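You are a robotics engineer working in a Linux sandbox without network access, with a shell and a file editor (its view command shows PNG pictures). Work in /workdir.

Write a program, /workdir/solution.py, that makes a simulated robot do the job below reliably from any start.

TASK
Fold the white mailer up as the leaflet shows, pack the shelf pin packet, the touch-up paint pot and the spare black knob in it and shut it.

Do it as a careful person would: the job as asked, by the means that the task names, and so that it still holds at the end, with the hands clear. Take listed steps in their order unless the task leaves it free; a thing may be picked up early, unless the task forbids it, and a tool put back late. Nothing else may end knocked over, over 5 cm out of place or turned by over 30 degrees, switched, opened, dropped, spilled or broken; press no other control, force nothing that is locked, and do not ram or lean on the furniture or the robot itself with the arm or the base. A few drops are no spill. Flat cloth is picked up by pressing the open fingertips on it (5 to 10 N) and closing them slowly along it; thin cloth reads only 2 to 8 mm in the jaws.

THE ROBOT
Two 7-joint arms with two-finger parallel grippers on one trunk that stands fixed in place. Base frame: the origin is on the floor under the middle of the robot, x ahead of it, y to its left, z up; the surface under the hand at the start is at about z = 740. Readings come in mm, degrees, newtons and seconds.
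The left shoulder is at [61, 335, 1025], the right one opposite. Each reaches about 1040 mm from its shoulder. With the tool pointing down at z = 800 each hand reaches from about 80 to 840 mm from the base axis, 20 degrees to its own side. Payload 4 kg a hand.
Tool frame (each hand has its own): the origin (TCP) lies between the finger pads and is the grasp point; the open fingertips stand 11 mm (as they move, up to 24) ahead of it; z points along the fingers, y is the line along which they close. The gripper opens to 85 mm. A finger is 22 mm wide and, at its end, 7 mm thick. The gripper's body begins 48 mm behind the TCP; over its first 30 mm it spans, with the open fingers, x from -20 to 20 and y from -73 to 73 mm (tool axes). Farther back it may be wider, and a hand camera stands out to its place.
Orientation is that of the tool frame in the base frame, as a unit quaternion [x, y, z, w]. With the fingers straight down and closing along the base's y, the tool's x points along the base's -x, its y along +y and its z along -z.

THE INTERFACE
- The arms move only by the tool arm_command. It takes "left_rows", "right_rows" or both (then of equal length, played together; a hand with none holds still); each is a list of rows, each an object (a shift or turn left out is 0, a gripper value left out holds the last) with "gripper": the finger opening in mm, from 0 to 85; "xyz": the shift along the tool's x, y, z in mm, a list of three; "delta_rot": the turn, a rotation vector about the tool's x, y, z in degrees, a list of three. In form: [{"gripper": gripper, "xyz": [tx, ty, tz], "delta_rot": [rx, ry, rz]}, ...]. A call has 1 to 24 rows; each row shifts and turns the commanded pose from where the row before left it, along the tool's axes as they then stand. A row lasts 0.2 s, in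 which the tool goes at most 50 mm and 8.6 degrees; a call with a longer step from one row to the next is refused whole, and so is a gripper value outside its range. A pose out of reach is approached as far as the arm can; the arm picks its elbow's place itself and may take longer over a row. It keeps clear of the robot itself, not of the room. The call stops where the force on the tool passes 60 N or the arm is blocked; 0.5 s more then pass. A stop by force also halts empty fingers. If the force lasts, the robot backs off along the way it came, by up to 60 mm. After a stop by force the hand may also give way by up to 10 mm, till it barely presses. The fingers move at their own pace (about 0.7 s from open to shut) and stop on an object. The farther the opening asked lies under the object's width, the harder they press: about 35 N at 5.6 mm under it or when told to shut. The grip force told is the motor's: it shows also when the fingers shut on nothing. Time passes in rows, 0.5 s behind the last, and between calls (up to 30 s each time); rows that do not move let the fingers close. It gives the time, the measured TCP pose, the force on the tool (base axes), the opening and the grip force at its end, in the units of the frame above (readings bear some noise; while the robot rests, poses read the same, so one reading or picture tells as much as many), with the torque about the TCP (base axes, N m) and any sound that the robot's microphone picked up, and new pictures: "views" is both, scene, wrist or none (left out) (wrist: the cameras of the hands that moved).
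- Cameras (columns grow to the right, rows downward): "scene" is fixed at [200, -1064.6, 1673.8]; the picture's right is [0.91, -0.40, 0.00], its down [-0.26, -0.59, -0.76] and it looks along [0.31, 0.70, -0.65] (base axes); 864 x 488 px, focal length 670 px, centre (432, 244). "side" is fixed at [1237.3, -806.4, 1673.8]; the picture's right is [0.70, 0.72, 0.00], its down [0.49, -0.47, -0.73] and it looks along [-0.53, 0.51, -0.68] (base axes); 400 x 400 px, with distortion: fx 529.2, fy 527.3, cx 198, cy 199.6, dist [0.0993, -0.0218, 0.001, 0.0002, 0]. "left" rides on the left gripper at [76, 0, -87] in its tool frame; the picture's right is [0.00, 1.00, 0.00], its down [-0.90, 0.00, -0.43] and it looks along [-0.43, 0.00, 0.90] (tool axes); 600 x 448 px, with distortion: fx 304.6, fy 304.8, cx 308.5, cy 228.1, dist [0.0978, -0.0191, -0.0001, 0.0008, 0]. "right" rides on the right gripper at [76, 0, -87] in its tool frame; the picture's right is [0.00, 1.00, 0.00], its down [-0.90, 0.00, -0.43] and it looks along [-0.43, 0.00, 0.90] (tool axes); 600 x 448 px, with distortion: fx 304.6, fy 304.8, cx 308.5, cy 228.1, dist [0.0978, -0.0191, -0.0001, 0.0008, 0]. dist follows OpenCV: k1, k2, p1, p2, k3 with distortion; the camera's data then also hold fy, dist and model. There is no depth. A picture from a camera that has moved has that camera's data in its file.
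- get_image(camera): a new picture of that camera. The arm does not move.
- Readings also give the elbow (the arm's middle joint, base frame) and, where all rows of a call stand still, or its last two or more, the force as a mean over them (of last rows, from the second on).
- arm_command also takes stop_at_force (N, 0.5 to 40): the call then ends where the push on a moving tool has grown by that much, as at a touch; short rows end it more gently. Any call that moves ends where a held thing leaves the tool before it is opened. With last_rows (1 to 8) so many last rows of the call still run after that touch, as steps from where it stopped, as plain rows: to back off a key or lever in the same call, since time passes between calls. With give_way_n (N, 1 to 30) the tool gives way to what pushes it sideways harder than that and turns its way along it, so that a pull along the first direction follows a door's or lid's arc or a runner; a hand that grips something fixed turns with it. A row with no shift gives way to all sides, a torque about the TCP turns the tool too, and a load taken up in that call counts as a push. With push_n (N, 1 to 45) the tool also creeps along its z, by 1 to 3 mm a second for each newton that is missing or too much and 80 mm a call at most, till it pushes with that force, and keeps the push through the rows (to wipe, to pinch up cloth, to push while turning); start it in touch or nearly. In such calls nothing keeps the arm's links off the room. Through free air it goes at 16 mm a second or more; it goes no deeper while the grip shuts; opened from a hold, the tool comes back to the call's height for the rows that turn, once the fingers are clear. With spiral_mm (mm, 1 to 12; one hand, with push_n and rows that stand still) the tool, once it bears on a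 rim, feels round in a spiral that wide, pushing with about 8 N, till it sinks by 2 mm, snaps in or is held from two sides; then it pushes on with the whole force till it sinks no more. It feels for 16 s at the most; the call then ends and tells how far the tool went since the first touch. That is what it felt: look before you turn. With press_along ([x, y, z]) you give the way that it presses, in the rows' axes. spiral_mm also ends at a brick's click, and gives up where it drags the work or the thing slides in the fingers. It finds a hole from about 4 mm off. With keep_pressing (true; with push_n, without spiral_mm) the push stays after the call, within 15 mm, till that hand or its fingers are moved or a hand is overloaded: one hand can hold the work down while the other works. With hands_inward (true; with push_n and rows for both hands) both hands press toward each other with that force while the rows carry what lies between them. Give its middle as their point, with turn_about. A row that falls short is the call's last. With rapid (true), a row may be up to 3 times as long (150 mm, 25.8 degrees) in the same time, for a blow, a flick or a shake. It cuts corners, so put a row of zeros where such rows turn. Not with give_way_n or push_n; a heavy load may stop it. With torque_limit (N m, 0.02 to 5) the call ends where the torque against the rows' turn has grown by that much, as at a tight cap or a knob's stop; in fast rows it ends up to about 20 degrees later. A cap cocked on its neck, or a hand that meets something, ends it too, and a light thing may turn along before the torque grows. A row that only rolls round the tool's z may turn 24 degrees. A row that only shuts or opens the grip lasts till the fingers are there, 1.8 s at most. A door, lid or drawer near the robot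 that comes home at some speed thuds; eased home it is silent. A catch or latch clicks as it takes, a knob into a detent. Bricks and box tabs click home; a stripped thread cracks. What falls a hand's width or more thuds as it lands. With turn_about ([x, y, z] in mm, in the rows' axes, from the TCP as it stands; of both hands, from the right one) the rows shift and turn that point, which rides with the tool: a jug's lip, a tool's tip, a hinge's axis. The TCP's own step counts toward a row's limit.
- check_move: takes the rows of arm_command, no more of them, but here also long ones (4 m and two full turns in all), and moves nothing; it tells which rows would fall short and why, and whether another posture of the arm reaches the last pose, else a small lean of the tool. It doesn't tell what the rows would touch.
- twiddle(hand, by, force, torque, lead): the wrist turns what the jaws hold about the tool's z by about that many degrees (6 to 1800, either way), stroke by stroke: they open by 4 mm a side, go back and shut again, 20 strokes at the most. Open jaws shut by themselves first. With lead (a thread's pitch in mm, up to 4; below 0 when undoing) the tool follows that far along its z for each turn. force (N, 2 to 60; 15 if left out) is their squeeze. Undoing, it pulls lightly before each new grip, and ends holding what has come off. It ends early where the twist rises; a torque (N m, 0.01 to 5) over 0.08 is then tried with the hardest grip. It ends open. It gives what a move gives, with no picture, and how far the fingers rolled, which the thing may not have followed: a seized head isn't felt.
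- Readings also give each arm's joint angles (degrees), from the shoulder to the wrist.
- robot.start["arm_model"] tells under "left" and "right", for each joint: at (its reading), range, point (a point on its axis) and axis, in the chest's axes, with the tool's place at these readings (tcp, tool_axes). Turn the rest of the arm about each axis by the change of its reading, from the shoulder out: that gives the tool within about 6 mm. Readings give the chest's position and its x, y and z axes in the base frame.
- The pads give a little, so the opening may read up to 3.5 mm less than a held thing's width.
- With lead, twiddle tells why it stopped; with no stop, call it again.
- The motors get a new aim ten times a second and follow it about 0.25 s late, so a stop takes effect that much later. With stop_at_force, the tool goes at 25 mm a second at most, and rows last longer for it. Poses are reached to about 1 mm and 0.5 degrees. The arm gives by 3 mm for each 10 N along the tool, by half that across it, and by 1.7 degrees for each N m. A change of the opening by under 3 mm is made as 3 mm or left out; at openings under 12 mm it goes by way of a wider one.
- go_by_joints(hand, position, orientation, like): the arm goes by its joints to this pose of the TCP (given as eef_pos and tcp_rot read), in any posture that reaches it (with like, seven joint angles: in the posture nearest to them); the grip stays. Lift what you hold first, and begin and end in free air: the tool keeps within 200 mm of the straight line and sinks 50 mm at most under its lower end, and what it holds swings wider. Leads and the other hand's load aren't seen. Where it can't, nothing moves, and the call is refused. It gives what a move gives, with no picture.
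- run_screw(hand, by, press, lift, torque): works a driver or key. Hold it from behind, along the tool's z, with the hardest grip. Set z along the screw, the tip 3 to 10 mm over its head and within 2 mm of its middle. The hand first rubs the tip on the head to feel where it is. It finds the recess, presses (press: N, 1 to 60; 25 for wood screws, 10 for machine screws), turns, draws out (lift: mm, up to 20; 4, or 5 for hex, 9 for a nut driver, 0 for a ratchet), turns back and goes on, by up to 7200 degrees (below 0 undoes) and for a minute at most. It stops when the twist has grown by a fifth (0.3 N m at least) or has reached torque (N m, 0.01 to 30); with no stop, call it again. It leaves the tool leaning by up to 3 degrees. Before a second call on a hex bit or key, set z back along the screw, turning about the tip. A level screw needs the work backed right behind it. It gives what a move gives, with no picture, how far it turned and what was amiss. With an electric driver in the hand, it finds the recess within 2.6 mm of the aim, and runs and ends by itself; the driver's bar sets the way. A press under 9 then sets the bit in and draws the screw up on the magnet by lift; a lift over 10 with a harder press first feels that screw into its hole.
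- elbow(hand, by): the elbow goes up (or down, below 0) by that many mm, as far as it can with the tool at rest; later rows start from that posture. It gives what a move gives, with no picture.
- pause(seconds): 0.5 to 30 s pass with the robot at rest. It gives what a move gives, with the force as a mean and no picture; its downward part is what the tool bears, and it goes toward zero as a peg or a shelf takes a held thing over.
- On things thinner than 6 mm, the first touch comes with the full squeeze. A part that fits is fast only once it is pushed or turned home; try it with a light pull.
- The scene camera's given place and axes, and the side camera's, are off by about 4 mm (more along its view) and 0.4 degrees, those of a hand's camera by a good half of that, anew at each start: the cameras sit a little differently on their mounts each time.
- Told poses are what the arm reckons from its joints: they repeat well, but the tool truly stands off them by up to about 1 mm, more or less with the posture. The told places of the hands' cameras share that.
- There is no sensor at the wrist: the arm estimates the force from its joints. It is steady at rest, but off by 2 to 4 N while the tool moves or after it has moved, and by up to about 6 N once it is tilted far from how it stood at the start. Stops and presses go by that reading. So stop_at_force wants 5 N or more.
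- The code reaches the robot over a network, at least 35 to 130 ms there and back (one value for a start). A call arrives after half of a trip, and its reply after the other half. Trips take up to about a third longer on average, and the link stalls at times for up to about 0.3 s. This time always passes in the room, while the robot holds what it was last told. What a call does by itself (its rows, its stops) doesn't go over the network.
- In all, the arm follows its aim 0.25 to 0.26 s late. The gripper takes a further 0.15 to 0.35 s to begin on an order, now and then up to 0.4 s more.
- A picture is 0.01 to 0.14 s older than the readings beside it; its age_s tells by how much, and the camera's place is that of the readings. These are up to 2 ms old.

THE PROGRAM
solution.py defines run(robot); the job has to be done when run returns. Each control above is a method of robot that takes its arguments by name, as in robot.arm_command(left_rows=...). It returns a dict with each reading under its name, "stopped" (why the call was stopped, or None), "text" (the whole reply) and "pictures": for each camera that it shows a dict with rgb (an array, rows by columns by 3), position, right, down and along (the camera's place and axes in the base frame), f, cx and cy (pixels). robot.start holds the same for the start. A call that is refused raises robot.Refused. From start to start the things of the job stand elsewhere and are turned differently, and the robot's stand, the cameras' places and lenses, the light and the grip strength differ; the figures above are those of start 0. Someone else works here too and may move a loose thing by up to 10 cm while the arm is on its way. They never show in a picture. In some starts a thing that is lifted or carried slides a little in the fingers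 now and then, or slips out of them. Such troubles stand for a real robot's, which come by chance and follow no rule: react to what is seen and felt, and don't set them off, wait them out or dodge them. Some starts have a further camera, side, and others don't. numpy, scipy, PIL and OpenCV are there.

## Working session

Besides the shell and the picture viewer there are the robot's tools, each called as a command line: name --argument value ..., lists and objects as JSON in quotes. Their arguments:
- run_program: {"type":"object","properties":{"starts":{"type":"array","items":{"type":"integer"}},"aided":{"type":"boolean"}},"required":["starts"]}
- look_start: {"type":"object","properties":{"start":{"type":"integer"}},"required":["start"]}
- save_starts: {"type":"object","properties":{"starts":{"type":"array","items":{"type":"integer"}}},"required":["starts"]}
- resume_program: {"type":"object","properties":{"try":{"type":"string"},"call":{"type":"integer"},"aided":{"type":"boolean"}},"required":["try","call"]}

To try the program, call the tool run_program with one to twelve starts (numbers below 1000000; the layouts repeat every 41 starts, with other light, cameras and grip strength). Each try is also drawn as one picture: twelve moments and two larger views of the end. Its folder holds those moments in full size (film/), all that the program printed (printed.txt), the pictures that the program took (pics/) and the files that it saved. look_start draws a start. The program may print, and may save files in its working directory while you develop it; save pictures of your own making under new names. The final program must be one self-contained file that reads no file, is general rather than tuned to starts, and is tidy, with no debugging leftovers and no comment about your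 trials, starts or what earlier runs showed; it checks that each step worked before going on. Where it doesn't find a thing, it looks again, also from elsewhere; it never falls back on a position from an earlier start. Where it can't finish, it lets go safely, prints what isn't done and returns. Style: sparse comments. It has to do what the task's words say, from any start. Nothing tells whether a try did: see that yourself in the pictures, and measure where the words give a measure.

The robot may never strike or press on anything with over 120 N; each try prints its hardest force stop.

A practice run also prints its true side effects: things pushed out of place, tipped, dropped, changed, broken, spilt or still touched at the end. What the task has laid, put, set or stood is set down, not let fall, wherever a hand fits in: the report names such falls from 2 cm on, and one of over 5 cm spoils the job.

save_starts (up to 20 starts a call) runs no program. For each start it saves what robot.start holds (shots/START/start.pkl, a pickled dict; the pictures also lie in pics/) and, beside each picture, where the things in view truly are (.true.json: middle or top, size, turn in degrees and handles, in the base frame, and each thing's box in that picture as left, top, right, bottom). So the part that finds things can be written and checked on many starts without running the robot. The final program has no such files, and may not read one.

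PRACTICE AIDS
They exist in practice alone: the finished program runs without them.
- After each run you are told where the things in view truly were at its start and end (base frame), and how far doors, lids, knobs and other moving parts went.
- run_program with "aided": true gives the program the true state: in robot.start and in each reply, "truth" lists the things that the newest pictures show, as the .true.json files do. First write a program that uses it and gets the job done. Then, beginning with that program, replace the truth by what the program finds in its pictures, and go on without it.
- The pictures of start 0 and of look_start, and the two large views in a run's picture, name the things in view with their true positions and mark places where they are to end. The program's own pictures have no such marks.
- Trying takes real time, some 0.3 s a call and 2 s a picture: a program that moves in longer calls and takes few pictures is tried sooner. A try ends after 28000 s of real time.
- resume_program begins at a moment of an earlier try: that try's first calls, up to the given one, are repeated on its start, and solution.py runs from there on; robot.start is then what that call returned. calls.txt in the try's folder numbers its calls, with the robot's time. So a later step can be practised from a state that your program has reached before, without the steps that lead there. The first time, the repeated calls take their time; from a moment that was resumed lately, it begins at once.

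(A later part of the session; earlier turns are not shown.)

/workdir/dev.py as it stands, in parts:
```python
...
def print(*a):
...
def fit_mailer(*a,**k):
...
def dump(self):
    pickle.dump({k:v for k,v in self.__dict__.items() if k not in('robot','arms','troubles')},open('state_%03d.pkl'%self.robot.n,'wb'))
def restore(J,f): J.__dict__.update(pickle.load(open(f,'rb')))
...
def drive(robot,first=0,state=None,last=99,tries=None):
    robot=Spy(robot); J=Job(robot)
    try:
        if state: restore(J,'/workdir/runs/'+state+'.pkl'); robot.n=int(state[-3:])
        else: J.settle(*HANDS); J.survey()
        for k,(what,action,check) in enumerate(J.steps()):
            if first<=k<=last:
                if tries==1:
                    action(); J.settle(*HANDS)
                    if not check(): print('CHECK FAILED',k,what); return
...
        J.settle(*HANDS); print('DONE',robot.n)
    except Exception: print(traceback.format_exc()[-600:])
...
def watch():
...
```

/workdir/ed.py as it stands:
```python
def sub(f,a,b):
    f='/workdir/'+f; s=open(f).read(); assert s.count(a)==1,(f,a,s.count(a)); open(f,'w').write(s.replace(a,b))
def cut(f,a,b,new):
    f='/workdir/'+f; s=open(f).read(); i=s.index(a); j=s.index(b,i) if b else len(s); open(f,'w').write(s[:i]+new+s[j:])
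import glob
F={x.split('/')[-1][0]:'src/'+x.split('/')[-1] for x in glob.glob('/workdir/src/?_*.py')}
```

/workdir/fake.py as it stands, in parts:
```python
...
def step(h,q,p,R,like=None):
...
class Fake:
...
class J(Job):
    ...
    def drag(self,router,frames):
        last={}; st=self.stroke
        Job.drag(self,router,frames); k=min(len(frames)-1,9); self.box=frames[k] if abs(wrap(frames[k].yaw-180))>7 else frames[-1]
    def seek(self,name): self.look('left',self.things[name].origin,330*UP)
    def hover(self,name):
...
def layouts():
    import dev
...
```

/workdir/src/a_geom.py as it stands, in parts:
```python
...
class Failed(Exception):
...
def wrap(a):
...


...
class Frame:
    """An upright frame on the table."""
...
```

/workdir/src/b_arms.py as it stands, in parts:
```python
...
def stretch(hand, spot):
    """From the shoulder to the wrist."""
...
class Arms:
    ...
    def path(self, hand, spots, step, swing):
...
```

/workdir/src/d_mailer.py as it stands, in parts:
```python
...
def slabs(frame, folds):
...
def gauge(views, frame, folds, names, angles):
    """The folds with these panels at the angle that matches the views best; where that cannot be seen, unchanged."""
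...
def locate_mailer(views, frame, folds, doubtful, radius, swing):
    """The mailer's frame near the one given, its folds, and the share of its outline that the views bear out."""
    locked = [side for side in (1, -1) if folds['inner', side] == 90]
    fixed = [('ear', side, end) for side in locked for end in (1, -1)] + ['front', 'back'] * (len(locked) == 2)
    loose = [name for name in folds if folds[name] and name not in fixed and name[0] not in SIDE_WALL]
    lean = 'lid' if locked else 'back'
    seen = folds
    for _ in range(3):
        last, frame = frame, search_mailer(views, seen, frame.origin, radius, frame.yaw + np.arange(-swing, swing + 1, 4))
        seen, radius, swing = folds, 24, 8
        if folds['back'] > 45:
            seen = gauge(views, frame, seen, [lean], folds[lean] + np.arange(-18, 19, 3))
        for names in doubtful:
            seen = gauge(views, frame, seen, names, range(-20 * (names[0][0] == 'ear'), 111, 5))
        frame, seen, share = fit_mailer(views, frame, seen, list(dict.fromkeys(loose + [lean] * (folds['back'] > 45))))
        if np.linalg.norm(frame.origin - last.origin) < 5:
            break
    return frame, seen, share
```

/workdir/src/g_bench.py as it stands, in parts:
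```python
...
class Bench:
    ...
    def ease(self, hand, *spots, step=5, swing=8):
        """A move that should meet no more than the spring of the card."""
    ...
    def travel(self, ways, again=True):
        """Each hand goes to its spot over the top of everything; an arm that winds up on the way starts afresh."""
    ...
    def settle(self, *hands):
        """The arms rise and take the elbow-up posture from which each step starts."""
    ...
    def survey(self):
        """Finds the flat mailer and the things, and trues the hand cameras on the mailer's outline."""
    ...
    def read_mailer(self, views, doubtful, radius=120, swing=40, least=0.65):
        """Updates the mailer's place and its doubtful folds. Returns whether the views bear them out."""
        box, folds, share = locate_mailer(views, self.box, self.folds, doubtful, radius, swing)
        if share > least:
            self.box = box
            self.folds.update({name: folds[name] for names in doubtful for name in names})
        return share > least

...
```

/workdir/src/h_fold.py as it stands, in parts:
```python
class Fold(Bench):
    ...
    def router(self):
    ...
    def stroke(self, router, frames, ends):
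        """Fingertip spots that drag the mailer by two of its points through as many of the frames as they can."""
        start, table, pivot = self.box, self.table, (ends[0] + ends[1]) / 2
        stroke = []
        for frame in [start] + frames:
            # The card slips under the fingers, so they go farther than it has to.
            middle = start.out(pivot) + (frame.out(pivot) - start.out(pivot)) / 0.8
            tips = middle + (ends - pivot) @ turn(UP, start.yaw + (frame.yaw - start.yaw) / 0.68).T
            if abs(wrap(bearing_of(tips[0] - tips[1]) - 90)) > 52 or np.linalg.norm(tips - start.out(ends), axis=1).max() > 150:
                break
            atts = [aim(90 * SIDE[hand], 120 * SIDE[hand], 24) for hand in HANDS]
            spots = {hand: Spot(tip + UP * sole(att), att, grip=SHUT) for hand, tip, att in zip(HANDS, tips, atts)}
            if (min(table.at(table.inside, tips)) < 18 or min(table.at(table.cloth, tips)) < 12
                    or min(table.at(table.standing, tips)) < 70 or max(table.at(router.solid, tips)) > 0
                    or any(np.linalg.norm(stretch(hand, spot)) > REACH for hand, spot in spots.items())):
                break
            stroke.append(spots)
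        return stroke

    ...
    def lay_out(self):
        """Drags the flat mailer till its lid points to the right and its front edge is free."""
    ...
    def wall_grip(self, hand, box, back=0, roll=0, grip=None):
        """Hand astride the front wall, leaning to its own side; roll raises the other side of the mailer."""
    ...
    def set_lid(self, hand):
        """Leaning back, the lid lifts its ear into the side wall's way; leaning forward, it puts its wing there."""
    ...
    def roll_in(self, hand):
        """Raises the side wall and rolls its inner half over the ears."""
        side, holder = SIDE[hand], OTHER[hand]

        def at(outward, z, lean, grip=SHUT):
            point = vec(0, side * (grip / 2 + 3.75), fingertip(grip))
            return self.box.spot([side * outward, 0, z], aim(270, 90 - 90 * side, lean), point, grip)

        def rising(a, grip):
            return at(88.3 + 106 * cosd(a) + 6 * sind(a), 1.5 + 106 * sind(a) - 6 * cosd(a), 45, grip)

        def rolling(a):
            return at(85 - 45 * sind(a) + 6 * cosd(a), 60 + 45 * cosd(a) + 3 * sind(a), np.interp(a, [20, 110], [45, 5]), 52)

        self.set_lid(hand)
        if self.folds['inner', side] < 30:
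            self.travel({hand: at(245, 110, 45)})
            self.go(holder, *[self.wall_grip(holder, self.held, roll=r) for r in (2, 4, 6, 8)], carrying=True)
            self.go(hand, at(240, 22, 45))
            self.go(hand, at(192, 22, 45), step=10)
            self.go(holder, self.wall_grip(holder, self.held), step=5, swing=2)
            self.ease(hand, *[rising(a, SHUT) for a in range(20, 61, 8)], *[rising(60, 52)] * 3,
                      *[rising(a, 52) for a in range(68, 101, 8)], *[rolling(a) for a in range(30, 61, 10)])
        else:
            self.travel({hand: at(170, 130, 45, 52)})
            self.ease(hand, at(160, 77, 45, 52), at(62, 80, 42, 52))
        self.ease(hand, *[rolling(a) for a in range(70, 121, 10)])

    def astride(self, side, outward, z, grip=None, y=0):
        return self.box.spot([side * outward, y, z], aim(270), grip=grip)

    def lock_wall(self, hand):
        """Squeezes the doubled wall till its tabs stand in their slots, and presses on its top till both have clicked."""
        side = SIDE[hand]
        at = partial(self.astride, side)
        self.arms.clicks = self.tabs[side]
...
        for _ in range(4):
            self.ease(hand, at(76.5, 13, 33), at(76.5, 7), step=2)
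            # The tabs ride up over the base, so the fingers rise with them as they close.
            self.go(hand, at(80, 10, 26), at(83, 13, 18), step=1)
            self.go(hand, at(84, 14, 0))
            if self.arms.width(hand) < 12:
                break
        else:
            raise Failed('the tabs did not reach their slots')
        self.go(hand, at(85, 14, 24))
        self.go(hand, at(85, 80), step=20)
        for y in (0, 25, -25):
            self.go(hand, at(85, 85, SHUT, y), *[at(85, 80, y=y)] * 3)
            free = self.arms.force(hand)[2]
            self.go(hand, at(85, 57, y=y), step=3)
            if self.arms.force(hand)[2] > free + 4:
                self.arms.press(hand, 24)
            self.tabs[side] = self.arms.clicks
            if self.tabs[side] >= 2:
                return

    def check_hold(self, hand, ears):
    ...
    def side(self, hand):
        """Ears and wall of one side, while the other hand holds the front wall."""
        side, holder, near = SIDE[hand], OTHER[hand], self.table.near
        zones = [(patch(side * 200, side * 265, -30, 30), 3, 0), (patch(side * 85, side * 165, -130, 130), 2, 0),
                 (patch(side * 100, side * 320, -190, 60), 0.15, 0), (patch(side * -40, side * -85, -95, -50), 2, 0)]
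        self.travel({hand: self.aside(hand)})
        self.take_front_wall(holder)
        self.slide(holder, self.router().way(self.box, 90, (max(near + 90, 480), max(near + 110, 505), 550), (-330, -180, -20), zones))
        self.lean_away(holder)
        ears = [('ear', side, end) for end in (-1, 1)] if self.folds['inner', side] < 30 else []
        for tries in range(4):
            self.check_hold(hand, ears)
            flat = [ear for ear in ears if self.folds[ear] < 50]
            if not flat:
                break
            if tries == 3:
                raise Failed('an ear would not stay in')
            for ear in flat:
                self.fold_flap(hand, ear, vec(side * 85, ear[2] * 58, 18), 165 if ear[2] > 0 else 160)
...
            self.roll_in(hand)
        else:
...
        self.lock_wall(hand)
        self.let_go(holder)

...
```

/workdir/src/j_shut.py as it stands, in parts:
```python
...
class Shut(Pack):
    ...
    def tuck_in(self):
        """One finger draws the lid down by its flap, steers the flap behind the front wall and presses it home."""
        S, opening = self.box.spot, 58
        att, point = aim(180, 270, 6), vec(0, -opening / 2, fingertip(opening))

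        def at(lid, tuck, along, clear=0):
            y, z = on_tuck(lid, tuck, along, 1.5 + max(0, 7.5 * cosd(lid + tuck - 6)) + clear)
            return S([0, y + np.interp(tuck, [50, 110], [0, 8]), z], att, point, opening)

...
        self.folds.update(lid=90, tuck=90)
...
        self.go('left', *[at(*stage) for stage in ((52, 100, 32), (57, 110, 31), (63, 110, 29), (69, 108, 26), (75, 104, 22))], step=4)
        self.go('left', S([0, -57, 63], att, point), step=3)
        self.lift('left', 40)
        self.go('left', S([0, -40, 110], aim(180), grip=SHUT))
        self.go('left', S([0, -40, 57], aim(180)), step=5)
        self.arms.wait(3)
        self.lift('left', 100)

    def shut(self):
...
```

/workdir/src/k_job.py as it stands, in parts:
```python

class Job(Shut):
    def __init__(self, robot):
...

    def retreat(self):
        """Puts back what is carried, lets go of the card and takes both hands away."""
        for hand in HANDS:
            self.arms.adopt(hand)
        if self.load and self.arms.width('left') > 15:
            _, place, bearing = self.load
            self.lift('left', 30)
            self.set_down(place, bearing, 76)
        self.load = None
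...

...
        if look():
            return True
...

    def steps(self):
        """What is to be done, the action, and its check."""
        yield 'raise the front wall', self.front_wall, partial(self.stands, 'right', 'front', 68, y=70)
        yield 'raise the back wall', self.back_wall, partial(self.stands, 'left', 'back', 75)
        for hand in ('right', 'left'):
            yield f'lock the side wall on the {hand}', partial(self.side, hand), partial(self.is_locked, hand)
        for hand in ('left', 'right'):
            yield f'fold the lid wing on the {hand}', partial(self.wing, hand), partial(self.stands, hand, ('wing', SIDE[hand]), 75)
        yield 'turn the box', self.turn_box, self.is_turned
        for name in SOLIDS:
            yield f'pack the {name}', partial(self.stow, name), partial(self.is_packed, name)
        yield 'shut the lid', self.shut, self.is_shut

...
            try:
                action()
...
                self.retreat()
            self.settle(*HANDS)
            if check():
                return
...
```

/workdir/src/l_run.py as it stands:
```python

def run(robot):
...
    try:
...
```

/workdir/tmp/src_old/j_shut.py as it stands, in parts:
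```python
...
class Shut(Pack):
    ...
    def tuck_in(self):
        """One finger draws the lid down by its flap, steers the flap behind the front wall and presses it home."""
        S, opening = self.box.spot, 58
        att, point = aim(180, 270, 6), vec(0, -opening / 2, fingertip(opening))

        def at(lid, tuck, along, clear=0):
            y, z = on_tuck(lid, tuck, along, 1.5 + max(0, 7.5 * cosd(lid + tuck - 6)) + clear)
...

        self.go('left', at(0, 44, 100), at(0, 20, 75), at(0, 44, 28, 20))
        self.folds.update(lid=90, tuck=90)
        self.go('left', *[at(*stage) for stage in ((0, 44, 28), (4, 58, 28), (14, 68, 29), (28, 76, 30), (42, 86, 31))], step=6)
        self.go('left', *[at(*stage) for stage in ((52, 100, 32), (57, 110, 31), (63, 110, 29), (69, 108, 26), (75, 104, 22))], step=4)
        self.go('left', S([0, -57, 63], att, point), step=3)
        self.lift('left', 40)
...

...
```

```bash
cd /workdir; ./R - <<'E'
from ed import *
h=F['h']
cut(h,"        if self.folds['inner', side] < 30:\n            self.travel({hand: at(245","    def astride(",'''        self.set_lid(hand)
        if self.folds['inner', side] < 30:
            self.travel({hand: at(245, 110, 45)})
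            self.go(holder, *[self.wall_grip(holder, self.held, roll=r) for r in (2, 4, 6, 8)], carrying=True)
            self.go(hand, at(240, 22, 45))
            self.go(hand, at(192, 22, 45), step=10)
            self.go(holder, self.wall_grip(holder, self.held), step=5, swing=2)
            self.ease(hand, *[rising(a, SHUT) for a in range(20, 61, 8)], *[rising(60, 52)] * 3,
                      *[rising(a, 52) for a in range(68, 101, 8)], *[rolling(a) for a in range(30, 61, 10)])
        else:
            self.travel({hand: at(170, 130, 45, 52)})
            self.ease(hand, at(160, 77, 45, 52), at(62, 80, 42, 52))
        self.ease(hand, *[rolling(a) for a in range(70, 121, 10)])

''')
sub(h,'''        self.arms.clicks = self.tabs[side]
''','''        self.arms.clicks = self.tabs[side]
        self.ease(hand, at(71, 29, 44), at(74.5, 20, 37), step=3, swing=2)
''')
sub(h,'''            if self.tabs[side] >= 2:
                self.folds.update({(part, side): 90 for part in SIDE_WALL})
''','''            if self.tabs[side] >= 2:
''')
sub(h,'''        self.set_lid(hand)
        self.roll_in(hand)
        self.folds.update(dict.fromkeys(ears + ['front', 'back'], 90))
''','''        if self.folds['inner', side] < 90:
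            self.roll_in(hand)
        else:
            self.travel({hand: self.astride(side, 71, 100, 44)})
        self.folds.update(dict.fromkeys(ears + ['front', 'back'] + [(part, side) for part in SIDE_WALL], 90))
''')
j=F['j']
sub(j,'''        self.go('left', at(0, 44, 100), at(0, 20, 75), at(0, 44, 28, 20))
        self.folds.update(lid=90, tuck=90)
        self.go('left', *[at(*stage) for stage in ((0, 44, 28), (4, 58, 28), (14, 68, 29), (28, 76, 30), (42, 86, 31))], step=6)
''','''        lid = min(self.folds['lid'], 50)
        self.travel({'left': at(lid, 44, 28, 40)})
        self.folds.update(lid=90, tuck=90)
        stages = [stage for stage in ((4, 58, 28), (14, 68, 29), (28, 76, 30), (42, 86, 31)) if stage[0] > lid]
        self.go('left', *[at(*stage) for stage in [(lid, 44, 28)] + stages], step=6)
''')
k=F['k']
sub(k,"    def steps(self):",'''    def is_shut(self):
        look = partial(self.stands, 'right', 'lid', 82, also=[(0, 230, 270)])
        if look():
            return True
        self.folds['tuck'] = min(self.folds['tuck'], 48)
        return look()

    def steps(self):''')
sub(k,"partial(self.stands, 'right', 'lid', 82, also=[(0, 230, 270)])\n\n    def achieve","self.is_shut\n\n    def achieve")
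cut(k,"    def achieve(",None,'''    def achieve(self, what, action, check):
        for _ in range(5):
            try:
                action()
            except self.troubles as trouble:
                print(f'While trying to {what}: {trouble}')
                self.retreat()
            self.settle(*HANDS)
            if check():
                return
        raise Failed(f'five tries to {what} did not hold')
''')
sub(k,"class Job(Shut):\n",'''class Job(Shut):
    def __init__(self, robot):
        super().__init__(robot)
        self.troubles = Failed, robot.Refused

''')
open('/workdir/src/l_run.py','w').write('''

def run(robot):
    job = Job(robot)
    steps = list(job.steps())
    try:
        job.settle(*HANDS)
        job.survey()
        while steps:
            job.achieve(*steps[0])
            steps.pop(0)
        print('The mailer is folded, packed and shut.')
    except job.troubles as trouble:
        print(f'Stopped: {trouble}. Not done:', ', '.join(step[0] for step in steps))
        with suppress(*job.troubles):
            job.retreat()
    with suppress(*job.troubles):
        job.settle(*HANDS)
''')
sub('dev.py',"J.achieve(action,check)","J.achieve(what,action,check)")
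sub('dev.py',"k not in('robot','arms')","k not in('robot','arms','troubles')")
E
cat > solution.py <<'E'
import sys; sys.path.insert(0,'/workdir'); import dev
def run(robot):
    dev.AIDED=1; dev.watch(); dev.drive(robot)
E
sed -i "s/bad=j\[5\]<12 or abs(j\[\[0,2,4\]\]).max()>150/bad=abs(j[[0,2,4]]).max()>115/" dev.py
export OMP_NUM_THREADS=1 OPENBLAS_NUM_THREADS=1; ./R fake.py 0 12 2>&1 | cut -c1-190 | tail
```

```text
0 settles 24 
12 settles 21 
```

run_program --starts '[3,7,15,22]' --aided true

```text
start 3: the program ran to its end; ended at 326 s after 136 calls; force stops 0; side effects: spares box front is still touched; picture: runs/079_start3/film.png
truly, at the start (base frame, mm): white mailer middle [547.0, -239.0, 742.0], turned -148.0 degrees; shelf pin packet middle [611.0, 51.0, 750.0], turned 30.0 degrees; white mailer inside top [549.0, -243.0, 743.0], turned -148.0 degrees; touch-up paint pot middle [421.0, 49.0, 755.0], turned -105.0 degrees; spare black knob middle [428.0, -17.0, 752.0], turned -32.0 degrees; white mailer right back ear middle [498.0, -369.0, 742.0], turned to -0.0 degrees (shut 90.0, open 0.0); white mailer right lid wing middle [553.0, -437.0, 743.0], turned to 0.2 degrees (shut 90.0, open 0.0); white mailer right wall top middle [418.0, -318.0, 742.0], turned to 0.0 degrees (shut 90.0, open 0.0); white mailer right outer wall middle [446.0, -301.0, 742.0], turned to -0.0 degrees (shut 90.0, open 0.0); white mailer right inner wall middle [391.0, -335.0, 742.0], turned to 0.0 degrees (shut 90.0, open 0.0); white mailer back wall middle [592.0, -313.0, 742.0], turned to 0.4 degrees (shut 90.0, open 0.0); white mailer lid middle [636.0, -385.0, 743.0], turned to 0.4 degrees (shut 90.0, open 0.0); white mailer right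 front ear middle [409.0, -225.0, 742.0], turned to -0.0 degrees (shut 90.0, open 0.0); white mailer tuck flap middle [678.0, -453.0, 744.0], turned to 0.0 degrees (shut 90.0, open 0.0); white mailer front wall middle [502.0, -166.0, 742.0], turned to 0.0 degrees (shut 90.0, open 0.0); white mailer left lid wing middle [721.0, -334.0, 743.0], turned to -0.0 degrees (shut 90.0, open 0.0)
truly, at the end (base frame, mm): white mailer middle [524.0, -208.0, 742.0], turned 90.0 degrees; shelf pin packet middle [611.0, 51.0, 750.0], turned 30.0 degrees; white mailer inside top [520.0, -208.0, 743.0], turned 90.0 degrees; touch-up paint pot middle [421.0, 49.0, 755.0], turned -105.0 degrees; spare black knob middle [472.0, 14.0, 752.0], turned -50.0 degrees; white mailer right front ear middle [589.0, -100.0, 770.0], turned to -20.5 degrees (shut 90.0, open 0.0); white mailer front wall middle [580.0, -208.0, 771.0], turned to 90.1 degrees (shut 90.0, open 0.0); white mailer right outer wall middle [524.0, -90.0, 742.0], turned to 0.1 degrees (shut 90.0, open 0.0); white mailer right wall top middle [524.0, -57.0, 742.0], turned to -0.6 degrees (shut 90.0, open 0.0); white mailer back wall middle [466.0, -208.0, 771.0], turned to 87.1 degrees (shut 90.0, open 0.0); white mailer right back ear middle [455.0, -100.0, 769.0], turned to -26.7 degrees (shut 90.0, open 0.0); white mailer right lid wing middle [462.0, -109.0, 856.0], turned to 0.5 degrees (shut 90.0, open 0.0); white mailer lid middle [462.0, -208.0, 855.0], turned to 0.5 degrees (shut 90.0, open 0.0); white mailer right inner wall middle [524.0, -25.0, 742.0], turned to 0.7 degrees (shut 90.0, open 0.0); white mailer left front ear middle [589.0, -316.0, 770.0], turned to -20.5 degrees (shut 90.0, open 0.0); white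 mailer left outer wall middle [523.0, -326.0, 742.0], turned to 0.6 degrees (shut 90.0, open 0.0)
truly, parts that move: white mailer right back ear turns from 90 (shut) to 0 (open) degrees: -0 at the start, -50 to 0.8 on the way, -26.7 at the end; white mailer right lid wing turns from 90 (shut) to 0 (open) degrees: 0.2 at the start, 0.2 to 1.1 on the way, 0.5 at the end; white mailer right wall top turns from 90 (shut) to 0 (open) degrees: 0 at the start, -1.1 to 1.9 on the way, -0.6 at the end; white mailer right outer wall turns from 90 (shut) to 0 (open) degrees: -0 at the start, -0.2 to 1.4 on the way, 0.1 at the end; white mailer right inner wall turns from 90 (shut) to 0 (open) degrees: 0 at the start, -0.1 to 1.8 on the way, 0.7 at the end; white mailer back wall turns from 90 (shut) to 0 (open) degrees: 0.4 at the start, -0.1 to 153.6 on the way, 87.1 at the end; white mailer lid turns from 90 (shut) to 0 (open) degrees: 0.4 at the start, -2.4 to 11.6 on the way, 0.5 at the end; white mailer right front ear turns from 90 (shut) to 0 (open) degrees: -0 at the start, -40.9 to 0.7 on the way, -20.5 at the end

start 7: the program ran to its end; ended at 309 s after 127 calls; force stops 0; side effects: spares box front is still touched; picture: runs/079_start7/film.png
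truly, at the start (base frame, mm): white mailer middle [517.0, -157.0, 741.0], turned -66.0 degrees; shelf pin packet middle [599.0, 99.0, 750.0], turned -136.0 degrees; white mailer inside top [521.0, -156.0, 743.0], turned -66.0 degrees; touch-up paint pot middle [482.0, 98.0, 755.0], turned -117.0 degrees; spare black knob middle [714.0, 56.0, 752.0], turned -31.0 degrees; white mailer right wall top middle [578.0, -295.0, 741.0], turned to 0.0 degrees (shut 90.0, open 0.0); white mailer right inner wall middle [591.0, -325.0, 741.0], turned to 0.0 degrees (shut 90.0, open 0.0); white mailer right outer wall middle [565.0, -265.0, 741.0], turned to -0.0 degrees (shut 90.0, open 0.0); white mailer right front ear middle [484.0, -292.0, 741.0], turned to -0.0 degrees (shut 90.0, open 0.0); white mailer right back ear middle [639.0, -224.0, 741.0], turned to 0.0 degrees (shut 90.0, open 0.0); white mailer front wall middle [439.0, -192.0, 741.0], turned to 0.0 degrees (shut 90.0, open 0.0); white mailer left inner wall middle [444.0, 10.0, 741.0], turned to 0.0 degrees (shut 90.0, open 0.0); white mailer left back ear middle [551.0, -23.0, 741.0], turned to 0.0 degrees (shut 90.0, open 0.0); white mailer left wall top middle [457.0, -19.0, 741.0], turned to 0.0 degrees (shut 90.0, open 0.0); white mailer back wall middle [596.0, -123.0, 741.0], turned to -0.0 degrees (shut 90.0, open 0.0); white mailer left lid wing middle [635.0, 2.0, 741.0], turned to 0.0 degrees (shut 90.0, open 0.0)
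truly, at the end (base frame, mm): white mailer middle [519.0, -165.0, 742.0], turned 90.0 degrees; shelf pin packet middle [599.0, 99.0, 750.0], turned -136.0 degrees; white mailer inside top [515.0, -165.0, 743.0], turned 90.0 degrees; touch-up paint pot middle [482.0, 98.0, 755.0], turned -117.0 degrees; spare black knob middle [714.0, 56.0, 752.0], turned -31.0 degrees; white mailer right front ear middle [584.0, -57.0, 770.0], turned to -21.1 degrees (shut 90.0, open 0.0); white mailer front wall middle [575.0, -165.0, 771.0], turned to 89.8 degrees (shut 90.0, open 0.0); white mailer right outer wall middle [519.0, -47.0, 742.0], turned to 0.3 degrees (shut 90.0, open 0.0); white mailer right wall top middle [519.0, -14.0, 742.0], turned to -0.0 degrees (shut 90.0, open 0.0); white mailer back wall middle [461.0, -165.0, 771.0], turned to 87.2 degrees (shut 90.0, open 0.0); white mailer right lid wing middle [466.0, -66.0, 856.0], turned to 0.6 degrees (shut 90.0, open 0.0); white mailer right back ear middle [451.0, -57.0, 769.0], turned to -24.3 degrees (shut 90.0, open 0.0); white mailer lid middle [465.0, -165.0, 855.0], turned to 8.7 degrees (shut 90.0, open 0.0); white mailer right inner wall middle [519.0, 18.0, 742.0], turned to 0.6 degrees (shut 90.0, open 0.0); white mailer left front ear middle [584.0, -273.0, 770.0], turned to -21.1 degrees (shut 90.0, open 0.0); white mailer tuck flap middle [474.0, -165.0, 935.0], turned to 1.0 degrees (shut 90.0, open 0.0)
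truly, parts that move: white mailer right wall top turns from 90 (shut) to 0 (open) degrees: 0 at the start, -0.6 to 1.4 on the way, -0 at the end; white mailer right inner wall turns from 90 (shut) to 0 (open) degrees: 0 at the start, 0 to 1 on the way, 0.6 at the end; white mailer right outer wall turns from 90 (shut) to 0 (open) degrees: -0 at the start, -0.6 to 1.6 on the way, 0.3 at the end; white mailer right front ear turns from 90 (shut) to 0 (open) degrees: -0 at the start, -42 to 0.3 on the way, -21.1 at the end; white mailer right back ear turns from 90 (shut) to 0 (open) degrees: 0 at the start, -46.4 to 0.6 on the way, -24.3 at the end; white mailer front wall turns from 90 (shut) to 0 (open) degrees: 0 at the start, 0 to 150.2 on the way, 89.8 at the end; white mailer left inner wall turns from 90 (shut) to 0 (open) degrees: 0 at the start, 0 to 0.1 on the way, 0 at the end; white mailer left back ear turns from 90 (shut) to 0 (open) degrees: 0 at the start, -46.4 to 0.6 on the way, -24.4 at the end

start 15: the program ran to its end; ended at 379 s after 160 calls; force stops 0; side effects: spares box front is still touched; picture: runs/079_start15/film.png
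truly, at the start (base frame, mm): white mailer middle [604.0, -167.0, 741.0], turned -22.0 degrees; shelf pin packet middle [481.0, 112.0, 750.0], turned 40.0 degrees; white mailer inside top [605.0, -163.0, 743.0], turned -22.0 degrees; touch-up paint pot middle [748.0, 147.0, 755.0], turned 157.0 degrees; spare black knob middle [582.0, 145.0, 752.0], turned 88.0 degrees; white mailer left front ear middle [470.0, -203.0, 741.0], turned to -0.0 degrees (shut 90.0, open 0.0); white mailer left outer wall middle [495.0, -122.0, 741.0], turned to -0.0 degrees (shut 90.0, open 0.0); white mailer front wall middle [571.0, -246.0, 741.0], turned to 0.0 degrees (shut 90.0, open 0.0); white mailer left wall top middle [464.0, -109.0, 741.0], turned to -0.0 degrees (shut 90.0, open 0.0); white mailer left inner wall middle [434.0, -97.0, 741.0], turned to -0.0 degrees (shut 90.0, open 0.0); white mailer left back ear middle [534.0, -47.0, 741.0], turned to 0.0 degrees (shut 90.0, open 0.0); white mailer back wall middle [636.0, -87.0, 741.0], turned to -0.0 degrees (shut 90.0, open 0.0); white mailer right front ear middle [673.0, -287.0, 741.0], turned to -0.0 degrees (shut 90.0, open 0.0); white mailer right outer wall middle [713.0, -212.0, 741.0], turned to -0.0 degrees (shut 90.0, open 0.0); white mailer left lid wing middle [578.0, 29.0, 741.0], turned to 0.0 degrees (shut 90.0, open 0.0); white mailer right back ear middle [737.0, -131.0, 741.0], turned to 0.0 degrees (shut 90.0, open 0.0)
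truly, at the end (base frame, mm): white mailer middle [550.0, -165.0, 742.0], turned 90.0 degrees; shelf pin packet middle [481.0, 112.0, 750.0], turned 40.0 degrees; white mailer inside top [546.0, -165.0, 743.0], turned 90.0 degrees; touch-up paint pot middle [748.0, 147.0, 755.0], turned 157.0 degrees; spare black knob middle [582.0, 145.0, 752.0], turned 88.0 degrees; white mailer right front ear middle [615.0, -56.0, 770.0], turned to -22.3 degrees (shut 90.0, open 0.0); white mailer front wall middle [606.0, -164.0, 771.0], turned to 89.6 degrees (shut 90.0, open 0.0); white mailer right outer wall middle [549.0, -47.0, 742.0], turned to 0.1 degrees (shut 90.0, open 0.0); white mailer right wall top middle [548.0, -14.0, 742.0], turned to -0.6 degrees (shut 90.0, open 0.0); white mailer back wall middle [490.0, -165.0, 771.0], turned to 83.3 degrees (shut 90.0, open 0.0); white mailer right back ear middle [483.0, -56.0, 769.0], turned to -13.3 degrees (shut 90.0, open 0.0); white mailer right lid wing middle [480.0, -66.0, 856.0], turned to 0.6 degrees (shut 90.0, open 0.0); white mailer right inner wall middle [548.0, 19.0, 742.0], turned to 0.6 degrees (shut 90.0, open 0.0); white mailer lid middle [481.0, -165.0, 855.0], turned to 1.0 degrees (shut 90.0, open 0.0); white mailer left front ear middle [617.0, -272.0, 770.0], turned to -22.3 degrees (shut 90.0, open 0.0); white mailer left outer wall middle [550.0, -283.0, 742.0], turned to 0.2 degrees (shut 90.0, open 0.0)
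truly, parts that move: white mailer left front ear turns from 90 (shut) to 0 (open) degrees: -0 at the start, -43.7 to 0.2 on the way, -22.3 at the end; white mailer left outer wall turns from 90 (shut) to 0 (open) degrees: -0 at the start, -0.1 to 1.3 on the way, 0.2 at the end; white mailer front wall turns from 90 (shut) to 0 (open) degrees: 0 at the start, 0 to 150.6 on the way, 89.6 at the end; white mailer left wall top turns from 90 (shut) to 0 (open) degrees: -0 at the start, -0 to 0.6 on the way, 0.5 at the end; white mailer left inner wall turns from 90 (shut) to 0 (open) degrees: -0 at the start, -0 to -0 on the way, 0 at the end; white mailer left back ear turns from 90 (shut) to 0 (open) degrees: 0 at the start, -13.3 to 0.6 on the way, -13.3 at the end; white mailer back wall turns from 90 (shut) to 0 (open) degrees: -0 at the start, -0.1 to 147.9 on the way, 83.3 at the end; white mailer right front ear turns from 90 (shut) to 0 (open) degrees: -0 at the start, -43.7 to 0.3 on the way, -22.3 at the end

start 22: the program ran to its end; ended at 412 s after 135 calls; force stops 0; side effects: none; picture: runs/079_start22/film.png
truly, at the start (base frame, mm): white mailer middle [536.0, -253.0, 741.0], turned 42.0 degrees; shelf pin packet middle [567.0, 62.0, 750.0], turned 27.0 degrees; white mailer inside top [533.0, -250.0, 743.0], turned 42.0 degrees; touch-up paint pot middle [443.0, 77.0, 755.0], turned -66.0 degrees; spare black knob middle [685.0, -21.0, 752.0], turned 101.0 degrees; white mailer left front ear middle [510.0, -390.0, 741.0], turned to -0.0 degrees (shut 90.0, open 0.0); white mailer left outer wall middle [447.0, -332.0, 741.0], turned to -0.0 degrees (shut 90.0, open 0.0); white mailer left wall top middle [423.0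, -353.0, 741.0], turned to 0.0 degrees (shut 90.0, open 0.0); white mailer front wall middle [593.0, -318.0, 741.0], turned to 0.0 degrees (shut 90.0, open 0.0); white mailer left inner wall middle [399.0, -375.0, 741.0], turned to 0.0 degrees (shut 90.0, open 0.0); white mailer left back ear middle [397.0, -263.0, 741.0], turned to 0.0 degrees (shut 90.0, open 0.0); white mailer right lid wing middle [496.0, -60.0, 741.0], turned to 0.0 degrees (shut 90.0, open 0.0); white mailer right front ear middle [674.0, -244.0, 741.0], turned to -0.0 degrees (shut 90.0, open 0.0); white mailer back wall middle [479.0, -189.0, 741.0], turned to -0.0 degrees (shut 90.0, open 0.0); green cloth middle [526.0, -649.0, 741.0], its own corners [[365.0, -839.0, 741.0], [670.0, -837.0, 741.0], [677.0, -472.0, 741.0], [371.0, -474.0, 741.0]], 100% lying open; white mailer tuck flap middle [369.0, -65.0, 741.0], turned to -0.0 degrees (shut 90.0, open 0.0)
truly, at the end (base frame, mm): white mailer middle [476.0, -177.0, 742.0], turned 126.0 degrees; shelf pin packet middle [567.0, 62.0, 750.0], turned 27.0 degrees; white mailer inside top [473.0, -180.0, 743.0], turned 126.0 degrees; touch-up paint pot middle [443.0, 77.0, 755.0], turned -66.0 degrees; spare black knob middle [685.0, -21.0, 752.0], turned 101.0 degrees; white mailer back wall middle [407.0, -228.0, 742.0], turned to 0.0 degrees (shut 90.0, open 0.0); white mailer front wall middle [545.0, -126.0, 742.0], turned to -0.0 degrees (shut 90.0, open 0.0); white mailer right outer wall middle [406.0, -82.0, 742.0], turned to 0.4 degrees (shut 90.0, open 0.0); white mailer left outer wall middle [546.0, -272.0, 742.0], turned to -0.0 degrees (shut 90.0, open 0.0); white mailer right back ear middle [343.0, -139.0, 742.0], turned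 to 0.3 degrees (shut 90.0, open 0.0); white mailer left back ear middle [473.0, -316.0, 742.0], turned to 0.2 degrees (shut 90.0, open 0.0); white mailer right front ear middle [479.0, -38.0, 742.0], turned to 0.0 degrees (shut 90.0, open 0.0); white mailer left front ear middle [609.0, -215.0, 742.0], turned to 0.2 degrees (shut 90.0, open 0.0); white mailer right wall top middle [387.0, -56.0, 742.0], turned to -0.0 degrees (shut 90.0, open 0.0); white mailer left wall top middle [566.0, -299.0, 742.0], turned to 0.7 degrees (shut 90.0, open 0.0); white mailer lid middle [339.0, -278.0, 742.0], turned to -0.0 degrees (shut 90.0, open 0.0)
truly, parts that move: white mailer left front ear turns from 90 (shut) to 0 (open) degrees: -0 at the start, -0 to 0.2 on the way, 0.2 at the end; white mailer left outer wall turns from 90 (shut) to 0 (open) degrees: -0 at the start, -0.1 to -0 on the way, -0 at the end; white mailer left wall top turns from 90 (shut) to 0 (open) degrees: 0 at the start, 0 to 1.1 on the way, 0.7 at the end; white mailer front wall turns from 90 (shut) to 0 (open) degrees: 0 at the start, 0 to 0.4 on the way, -0 at the end; white mailer left inner wall turns from 90 (shut) to 0 (open) degrees: 0 at the start, 0 to 0 on the way, -0 at the end; white mailer left back ear turns from 90 (shut) to 0 (open) degrees: 0 at the start, 0 to 0.2 on the way, 0.2 at the end; white mailer right lid wing turns from 90 (shut) to 0 (open) degrees: 0 at the start, 0 to 0.1 on the way, 0.1 at the end; white mailer right front ear turns from 90 (shut) to 0 (open) degrees: -0 at the start, -0 to 0.3 on the way, 0 at the end
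```

```bash
cd /workdir; ./LL | cut -c1-170
```

```text
== 079_start15
   J#24 look/travel right [ 381. -307. 1060.] [ 30.  10. -17.] [-109   23 -124  112   16   63   10]
#32 survey near 432 603,-167,-22 q0.98 | err [-1.   0.  -0.4] 
    {'shelf pin packet': array([480., 112.]), 'paint pot': array([746., 145.]), 'black knob': array([580., 144.])}
#43 lay_out 565,-158,-60 q0.92 | err [-0.8 -0.6  0.5] 
#55 lay_out 545,-123,-107 q0.95 | err [-0.9 -0.1 -0.4] 
#66 lay_out 551,-101,-147 q0.92 | err [-1.8 -0.1 -0. ] 
#77 lay_out 594,-74,179 q0.93 | err [-2.   0.5  0.3] 
#81 lay_out 595,-75,179 q0.94 | err [-0.8 -0.8  0.2] 
#108 stands 597,-63,179 q0.94 front=88 | err [-0.2 -0.9  0.3] fw=89 Rfe=-22
#145 stands 601,-56,-180 q0.99 back=89 | err [-0.4 -0.9  0.2] bw=88 Lbe=-13 Lfe=-22 Rbe=-13
 File "/workdir/src/g_bench.py", line 111, in read_mailer
    box, folds, share = locate_mailer(views, self.box, self.folds, doubtful, radius, swing)
                        ~~~~~~~~~~~~~^^^^^^^^^^^^^^^^^^^^^^^^^^^^^^^^^^^^^^^^^^^^^^^^^^^^^^
  File "/workdir/src/d_mailer.py", line 197, in locate_mailer
    frame, seen, share = fit_mailer(views, frame, seen, list(dict.fromkeys(loose + [lean] * (folds['back'] > 45))))
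                                                                                   ~~~~~~~^~~~~~~~~~~~~~~~~~~~~~
TypeError: can't multiply sequence by non-int of type 'numpy.bool'

== 079_start22
#16 survey near 332 536,-253,41 q0.96 | err [ 0.2  0.3 -0.6] 
    {'shelf pin packet': array([568.,  63.]), 'paint pot': array([444.,  77.]), 'black knob': array([685., -19.])}
#28 lay_out 503,-214,85 q0.95 | err [ 0.8  0.6 -0.3] 
#32 lay_out 502,-214,85 q1.00 | err [ 0.5  0.7 -0.2] 
#44 lay_out 478,-176,125 q0.95 | err [ 0.2  0.8 -0.5] 
#48 lay_out 478,-176,126 q1.00 | err [-0.   0.7 -0.5] 
   note #50 drag/travel ['right REACH: row 22 (row 22: joint 4 at its end (1 is at the shoulder); short by 24.']
   J#50 drag/travel right [ 351. -192.  788.] [-90.  21. -12.] [-37  42 -60 145 -69 -18 -30]
   note #54 travel/travel ['right REACH: row 18 (row 18: joint 4 at its end (1 is at the shoulder); short by 36.']
While trying to raise the front wall: out of reach of the right hand
#66 stands 478,-177,126 q1.00 front=5 | err [-0.2  0.5 -0.5] 
   note #68 drag/travel ['right REACH: row 22 (row 22: joint 4 at its end (1 is at the shoulder); short by 33.']
   J#68 drag/travel right [ 351. -192.  795.] [-90.  21. -12.] [-34  37 -55 145 -67 -12 -31]
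   note #72 travel/travel ['right REACH: row 18 (row 18: joint 4 at its end (1 is at the shoulder); short by 34.']
   J#72 travel/travel right [ 350. -191.  798.] [-90.  21. -12.] [-28  31 -44 145 -29  -4 -69]
While trying to raise the front wall: out of reach of the right hand
#84 stands 478,-176,126 q1.00 front=1 | err [-0.1  0.7 -0.5] 
   note #86 drag/travel ['right REACH: row 22 (row 22: joint 4 at its end (1 is at the shoulder); short by 12.']
   J#86 drag/travel right [ 352. -189.  776.] [-91.  20. -11.] [-42  69 -86 145 -80 -54 -20]
   note #87 lay_out/drag ['right REACH: row 3 (row 3: joint 4 at its end (1 is at the shoulder); short by 6.0 m']
While trying to raise the front wall: out of reach of the right hand
#99 stands 476,-176,126 q1.00 front=-0 | err [0.1 0.9 0.1] 
   note #101 drag/travel ['right REACH: row 22 (row 22: joint 4 at its end (1 is at the shoulder); short by 36.']
   J#101 drag/travel right [ 347. -192.  800.] [-90.  21. -12.] [-32  32 -50 145 -61  -6 -38]
   note #105 travel/travel ['right REACH: row 18 (row 18: joint 4 at its end (1 is at the shoulder); short by 34.']
   J#105 travel/travel right [ 352. -191.  798.] [-90.  21. -12.] [-28  31 -44 145 -28  -5 -71]
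While trying to raise the front wall: out of reach of the right hand
#117 stands 476,-176,126 q1.00 front=0 | err [0.2 1.1 0.1] 
   note #119 drag/travel ['right REACH: row 22 (row 22: joint 4 at its end (1 is at the shoulder); short by 36.']
   J#119 drag/travel right [ 350. -193.  798.] [-90.  20. -12.] [-34  35 -53 145 -67 -10 -32]
   note #123 travel/travel ['right REACH: row 18 (row 18: joint 4 at its end (1 is at the shoulder); short by 36.']
   J#123 travel/travel right [ 352. -193.  799.] [-90.  20. -12.] [-26  30 -41 145 -11  -4 -87]
While trying to raise the front wall: out of reach of the right hand
#135 stands 476,-176,126 q1.00 front=0 | err [0.2 0.8 0.1] 
Traceback (most recent call last):
  File "/workdir/dev.py", line 98, in drive
    else: J.achieve(what,action,check)
          ~~~~~~~~~^^^^^^^^^^^^^^^^^^^
  File "/workdir/src/k_job.py", line 77, in achieve
    raise Failed(f'five tries to {what} did not hold')
dev.Failed: five tries to raise the front wall did not hold

== 079_start3
#16 survey near 332 547,-241,-148 q0.97 | err [ 0.1 -1.6 -0.4] 
    {'shelf pin packet': array([611.,  50.]), 'paint pot': array([421.,  46.]), 'black knob': array([426., -17.])}
#27 lay_out 515,-164,180 q0.99 | err [-0.4 -0.4 -0.3] 
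#31 lay_out 515,-164,180 q1.00 | err [-0.2  0.1 -0.3] 
#40 lay_out 524,-160,-179 q1.00 | err [-0.  -0.5 -0.3] 
#68 stands 526,-148,-179 q1.00 front=89 | err [-0.1 -0.4 -0.3] fw=89 Lfe=-21 Rfe=-21
#80 back_wall 519,-134,180 q1.00 | err [ 0.4 -0.  -0.1] 
#121 stands 526,-125,-177 q0.96 back=93 | err [ 0.3 -1.5  0.2] bw=92 fw=86 Lbe=-27 Rbe=-27
 File "/workdir/src/g_bench.py", line 111, in read_mailer
    box, folds, share = locate_mailer(views, self.box, self.folds, doubtful, radius, swing)
                        ~~~~~~~~~~~~~^^^^^^^^^^^^^^^^^^^^^^^^^^^^^^^^^^^^^^^^^^^^^^^^^^^^^^
  File "/workdir/src/d_mailer.py", line 197, in locate_mailer
    frame, seen, share = fit_mailer(views, frame, seen, list(dict.fromkeys(loose + [lean] * (folds['back'] > 45))))
                                                                                   ~~~~~~~^~~~~~~~~~~~~~~~~~~~~~
TypeError: can't multiply sequence by non-int of type 'numpy.bool'

== 079_start7
#16 survey near 380 517,-158,-66 q0.98 | err [-0.4 -1.  -0.4] 
    {'shelf pin packet': array([598.,  99.]), 'paint pot': array([482.,  96.]), 'black knob': array([715.,  58.])}
#27 lay_out 518,-152,-117 q0.93 | err [-0.3 -1.4  0.1] 
#37 lay_out 509,-125,-157 q0.94 | err [-0.1 -1.9 -0.1] 
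#46 lay_out 545,-130,-179 q0.90 | err [-0.5 -2.8 -0.5] 
#71 stands 546,-117,-179 q0.92 front=88 | err [ 0.1 -1.3 -0.2] fw=89 Rfe=-21
#112 stands 551,-108,-179 q0.98 back=110 | err [-0.4 -0.3  0.3] bw=93 fw=85 Lbe=-24 Lfe=-21 lid=9 Rbe=-24
 File "/workdir/src/g_bench.py", line 111, in read_mailer
    box, folds, share = locate_mailer(views, self.box, self.folds, doubtful, radius, swing)
                        ~~~~~~~~~~~~~^^^^^^^^^^^^^^^^^^^^^^^^^^^^^^^^^^^^^^^^^^^^^^^^^^^^^^
  File "/workdir/src/d_mailer.py", line 197, in locate_mailer
    frame, seen, share = fit_mailer(views, frame, seen, list(dict.fromkeys(loose + [lean] * (folds['back'] > 45))))
                                                                                   ~~~~~~~^~~~~~~~~~~~~~~~~~~~~~
TypeError: can't multiply sequence by non-int of type 'numpy.bool'
```

```bash
cd /workdir; ./R - <<'E'
from ed import *
d=F['d']
sub(d,'''    loose = [name for name in folds if folds[name] and name not in fixed and name[0] not in SIDE_WALL]
    lean = 'lid' if locked else 'back'
''','''    lean = [] if folds['back'] < 45 else ['lid'] if locked else ['back']
    loose = [name for name in folds if name in lean or folds[name] and name not in fixed and name[0] not in SIDE_WALL]
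''')
sub(d,'''        if folds['back'] > 45:
            seen = gauge(views, frame, seen, [lean], folds[lean] + np.arange(-18, 19, 3))
        for names in doubtful:
            seen = gauge(views, frame, seen, names, range(-20 * (names[0][0] == 'ear'), 111, 5))
        frame, seen, share = fit_mailer(views, frame, seen, list(dict.fromkeys(loose + [lean] * (folds['back'] > 45))))
''','''        for name in lean:
            seen = gauge(views, frame, seen, [name], folds[name] + np.arange(-15, 16, 3))
        for names in doubtful:
            seen = gauge(views, frame, seen, names, range(-20 if names[0][0] == 'ear' else 0, 91, 5))
        frame, seen, share = fit_mailer(views, frame, seen, loose)
''')
sub(F['g'],"{name: folds[name] for names","{name: min(folds[name], 92) for names")
sub(F['h'],"or any(np.linalg.norm(stretch(hand, spot)) > REACH for hand, spot in spots.items())):","or not all(280 < np.linalg.norm(stretch(hand, spot)) < REACH for hand, spot in spots.items())):")
sub('fake.py','''        last={}; st=self.stroke
        Job.drag(self,router,frames); k=min(len(frames)-1,9); self.box=frames[k] if abs(wrap(frames[k].yaw-180))>7 else frames[-1]
''','''        self.k=0; Job.drag(self,router,frames); f=frames[self.k-2]; self.drags+=1; r=np.random.randn(3)*(5,5,2.5); self.box=Frame(*(f.origin+(*r[:2],0)),f.yaw+r[2])
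    drags=0
    def stroke(self,*a):
        s=Job.stroke(self,*a); self.k=max(self.k,len(s)); return s
''')
E
cat > tmp/t15.py <<'E'
from fake import *
import copy
from multiprocessing import Pool
L=layouts()
def one(a):
    k,seed=a; rng=np.random.default_rng(seed); np.random.seed(seed); R=Fake(); j=J(R); j.box,j.table,j.things=copy.deepcopy(L[k]); t=j.table; ro=j.router()
    for i in range(3000):
        B=Frame(t.near+rng.uniform(120,260),rng.uniform(-270,-60),TABLE,rng.uniform(0,360)); P=np.vstack(slabs(B,{}))
        if t.at(ro.solid,P).max()<5 and t.at(t.inside,P).min()>-25: break
    else: return
    j.box=B; j.settle(*HANDS)
    try: j.lay_out(); o='ok'
    except Failed as e: o=f'FAIL {k} {seed} {e} from {B.origin[:2]} {B.yaw:.0f} at {j.box.origin[:2]} {j.box.yaw%360:.0f}'
    return o,j.drags,len(R.extra),max([e[4] for e in R.ev]+[0])
out=[o for o in Pool(2).map(one,[(k,s+100*i) for i,k in enumerate(L) for s in range(int(sys.argv[1]))]) if o]
for o in out:
    if o[0]!='ok' or o[3]>3: print(o)
print(len(out),np.bincount([o[1] for o in out]),sum(o[2] for o in out))
E
export OMP_NUM_THREADS=1 OPENBLAS_NUM_THREADS=1; time ./R tmp/t15.py 10
```

```text
('FAIL 13 101 there is no room to drag the mailer from [ 519.3 -156.2] 33 at [ 519.3 -156.2] 33', 0, 0, 0)
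('FAIL 13 103 there is no room to drag the mailer from [ 523.7 -192.3] 34 at [ 523.7 -192.3] 34', 0, 0, 0)
('FAIL 22 400 there is no room to drag the mailer from [ 535.  -108.9] 330 at [ 535.  -108.9] 330', 0, 0, 0)
('FAIL 22 405 there is no room to drag the mailer from [ 512.8 -105.3] 320 at [ 512.8 -105.3] 320', 0, 0, 0)
('FAIL 12 906 there is no room to drag the mailer from [ 583.8 -253.7] 164 at [ 583.8 -253.7] 164', 0, 0, 0)
100 [ 5 36 22 24 10  1  1  1] 0
real	0m45.735s
user	1m20.585s
sys	0m5.878s
```

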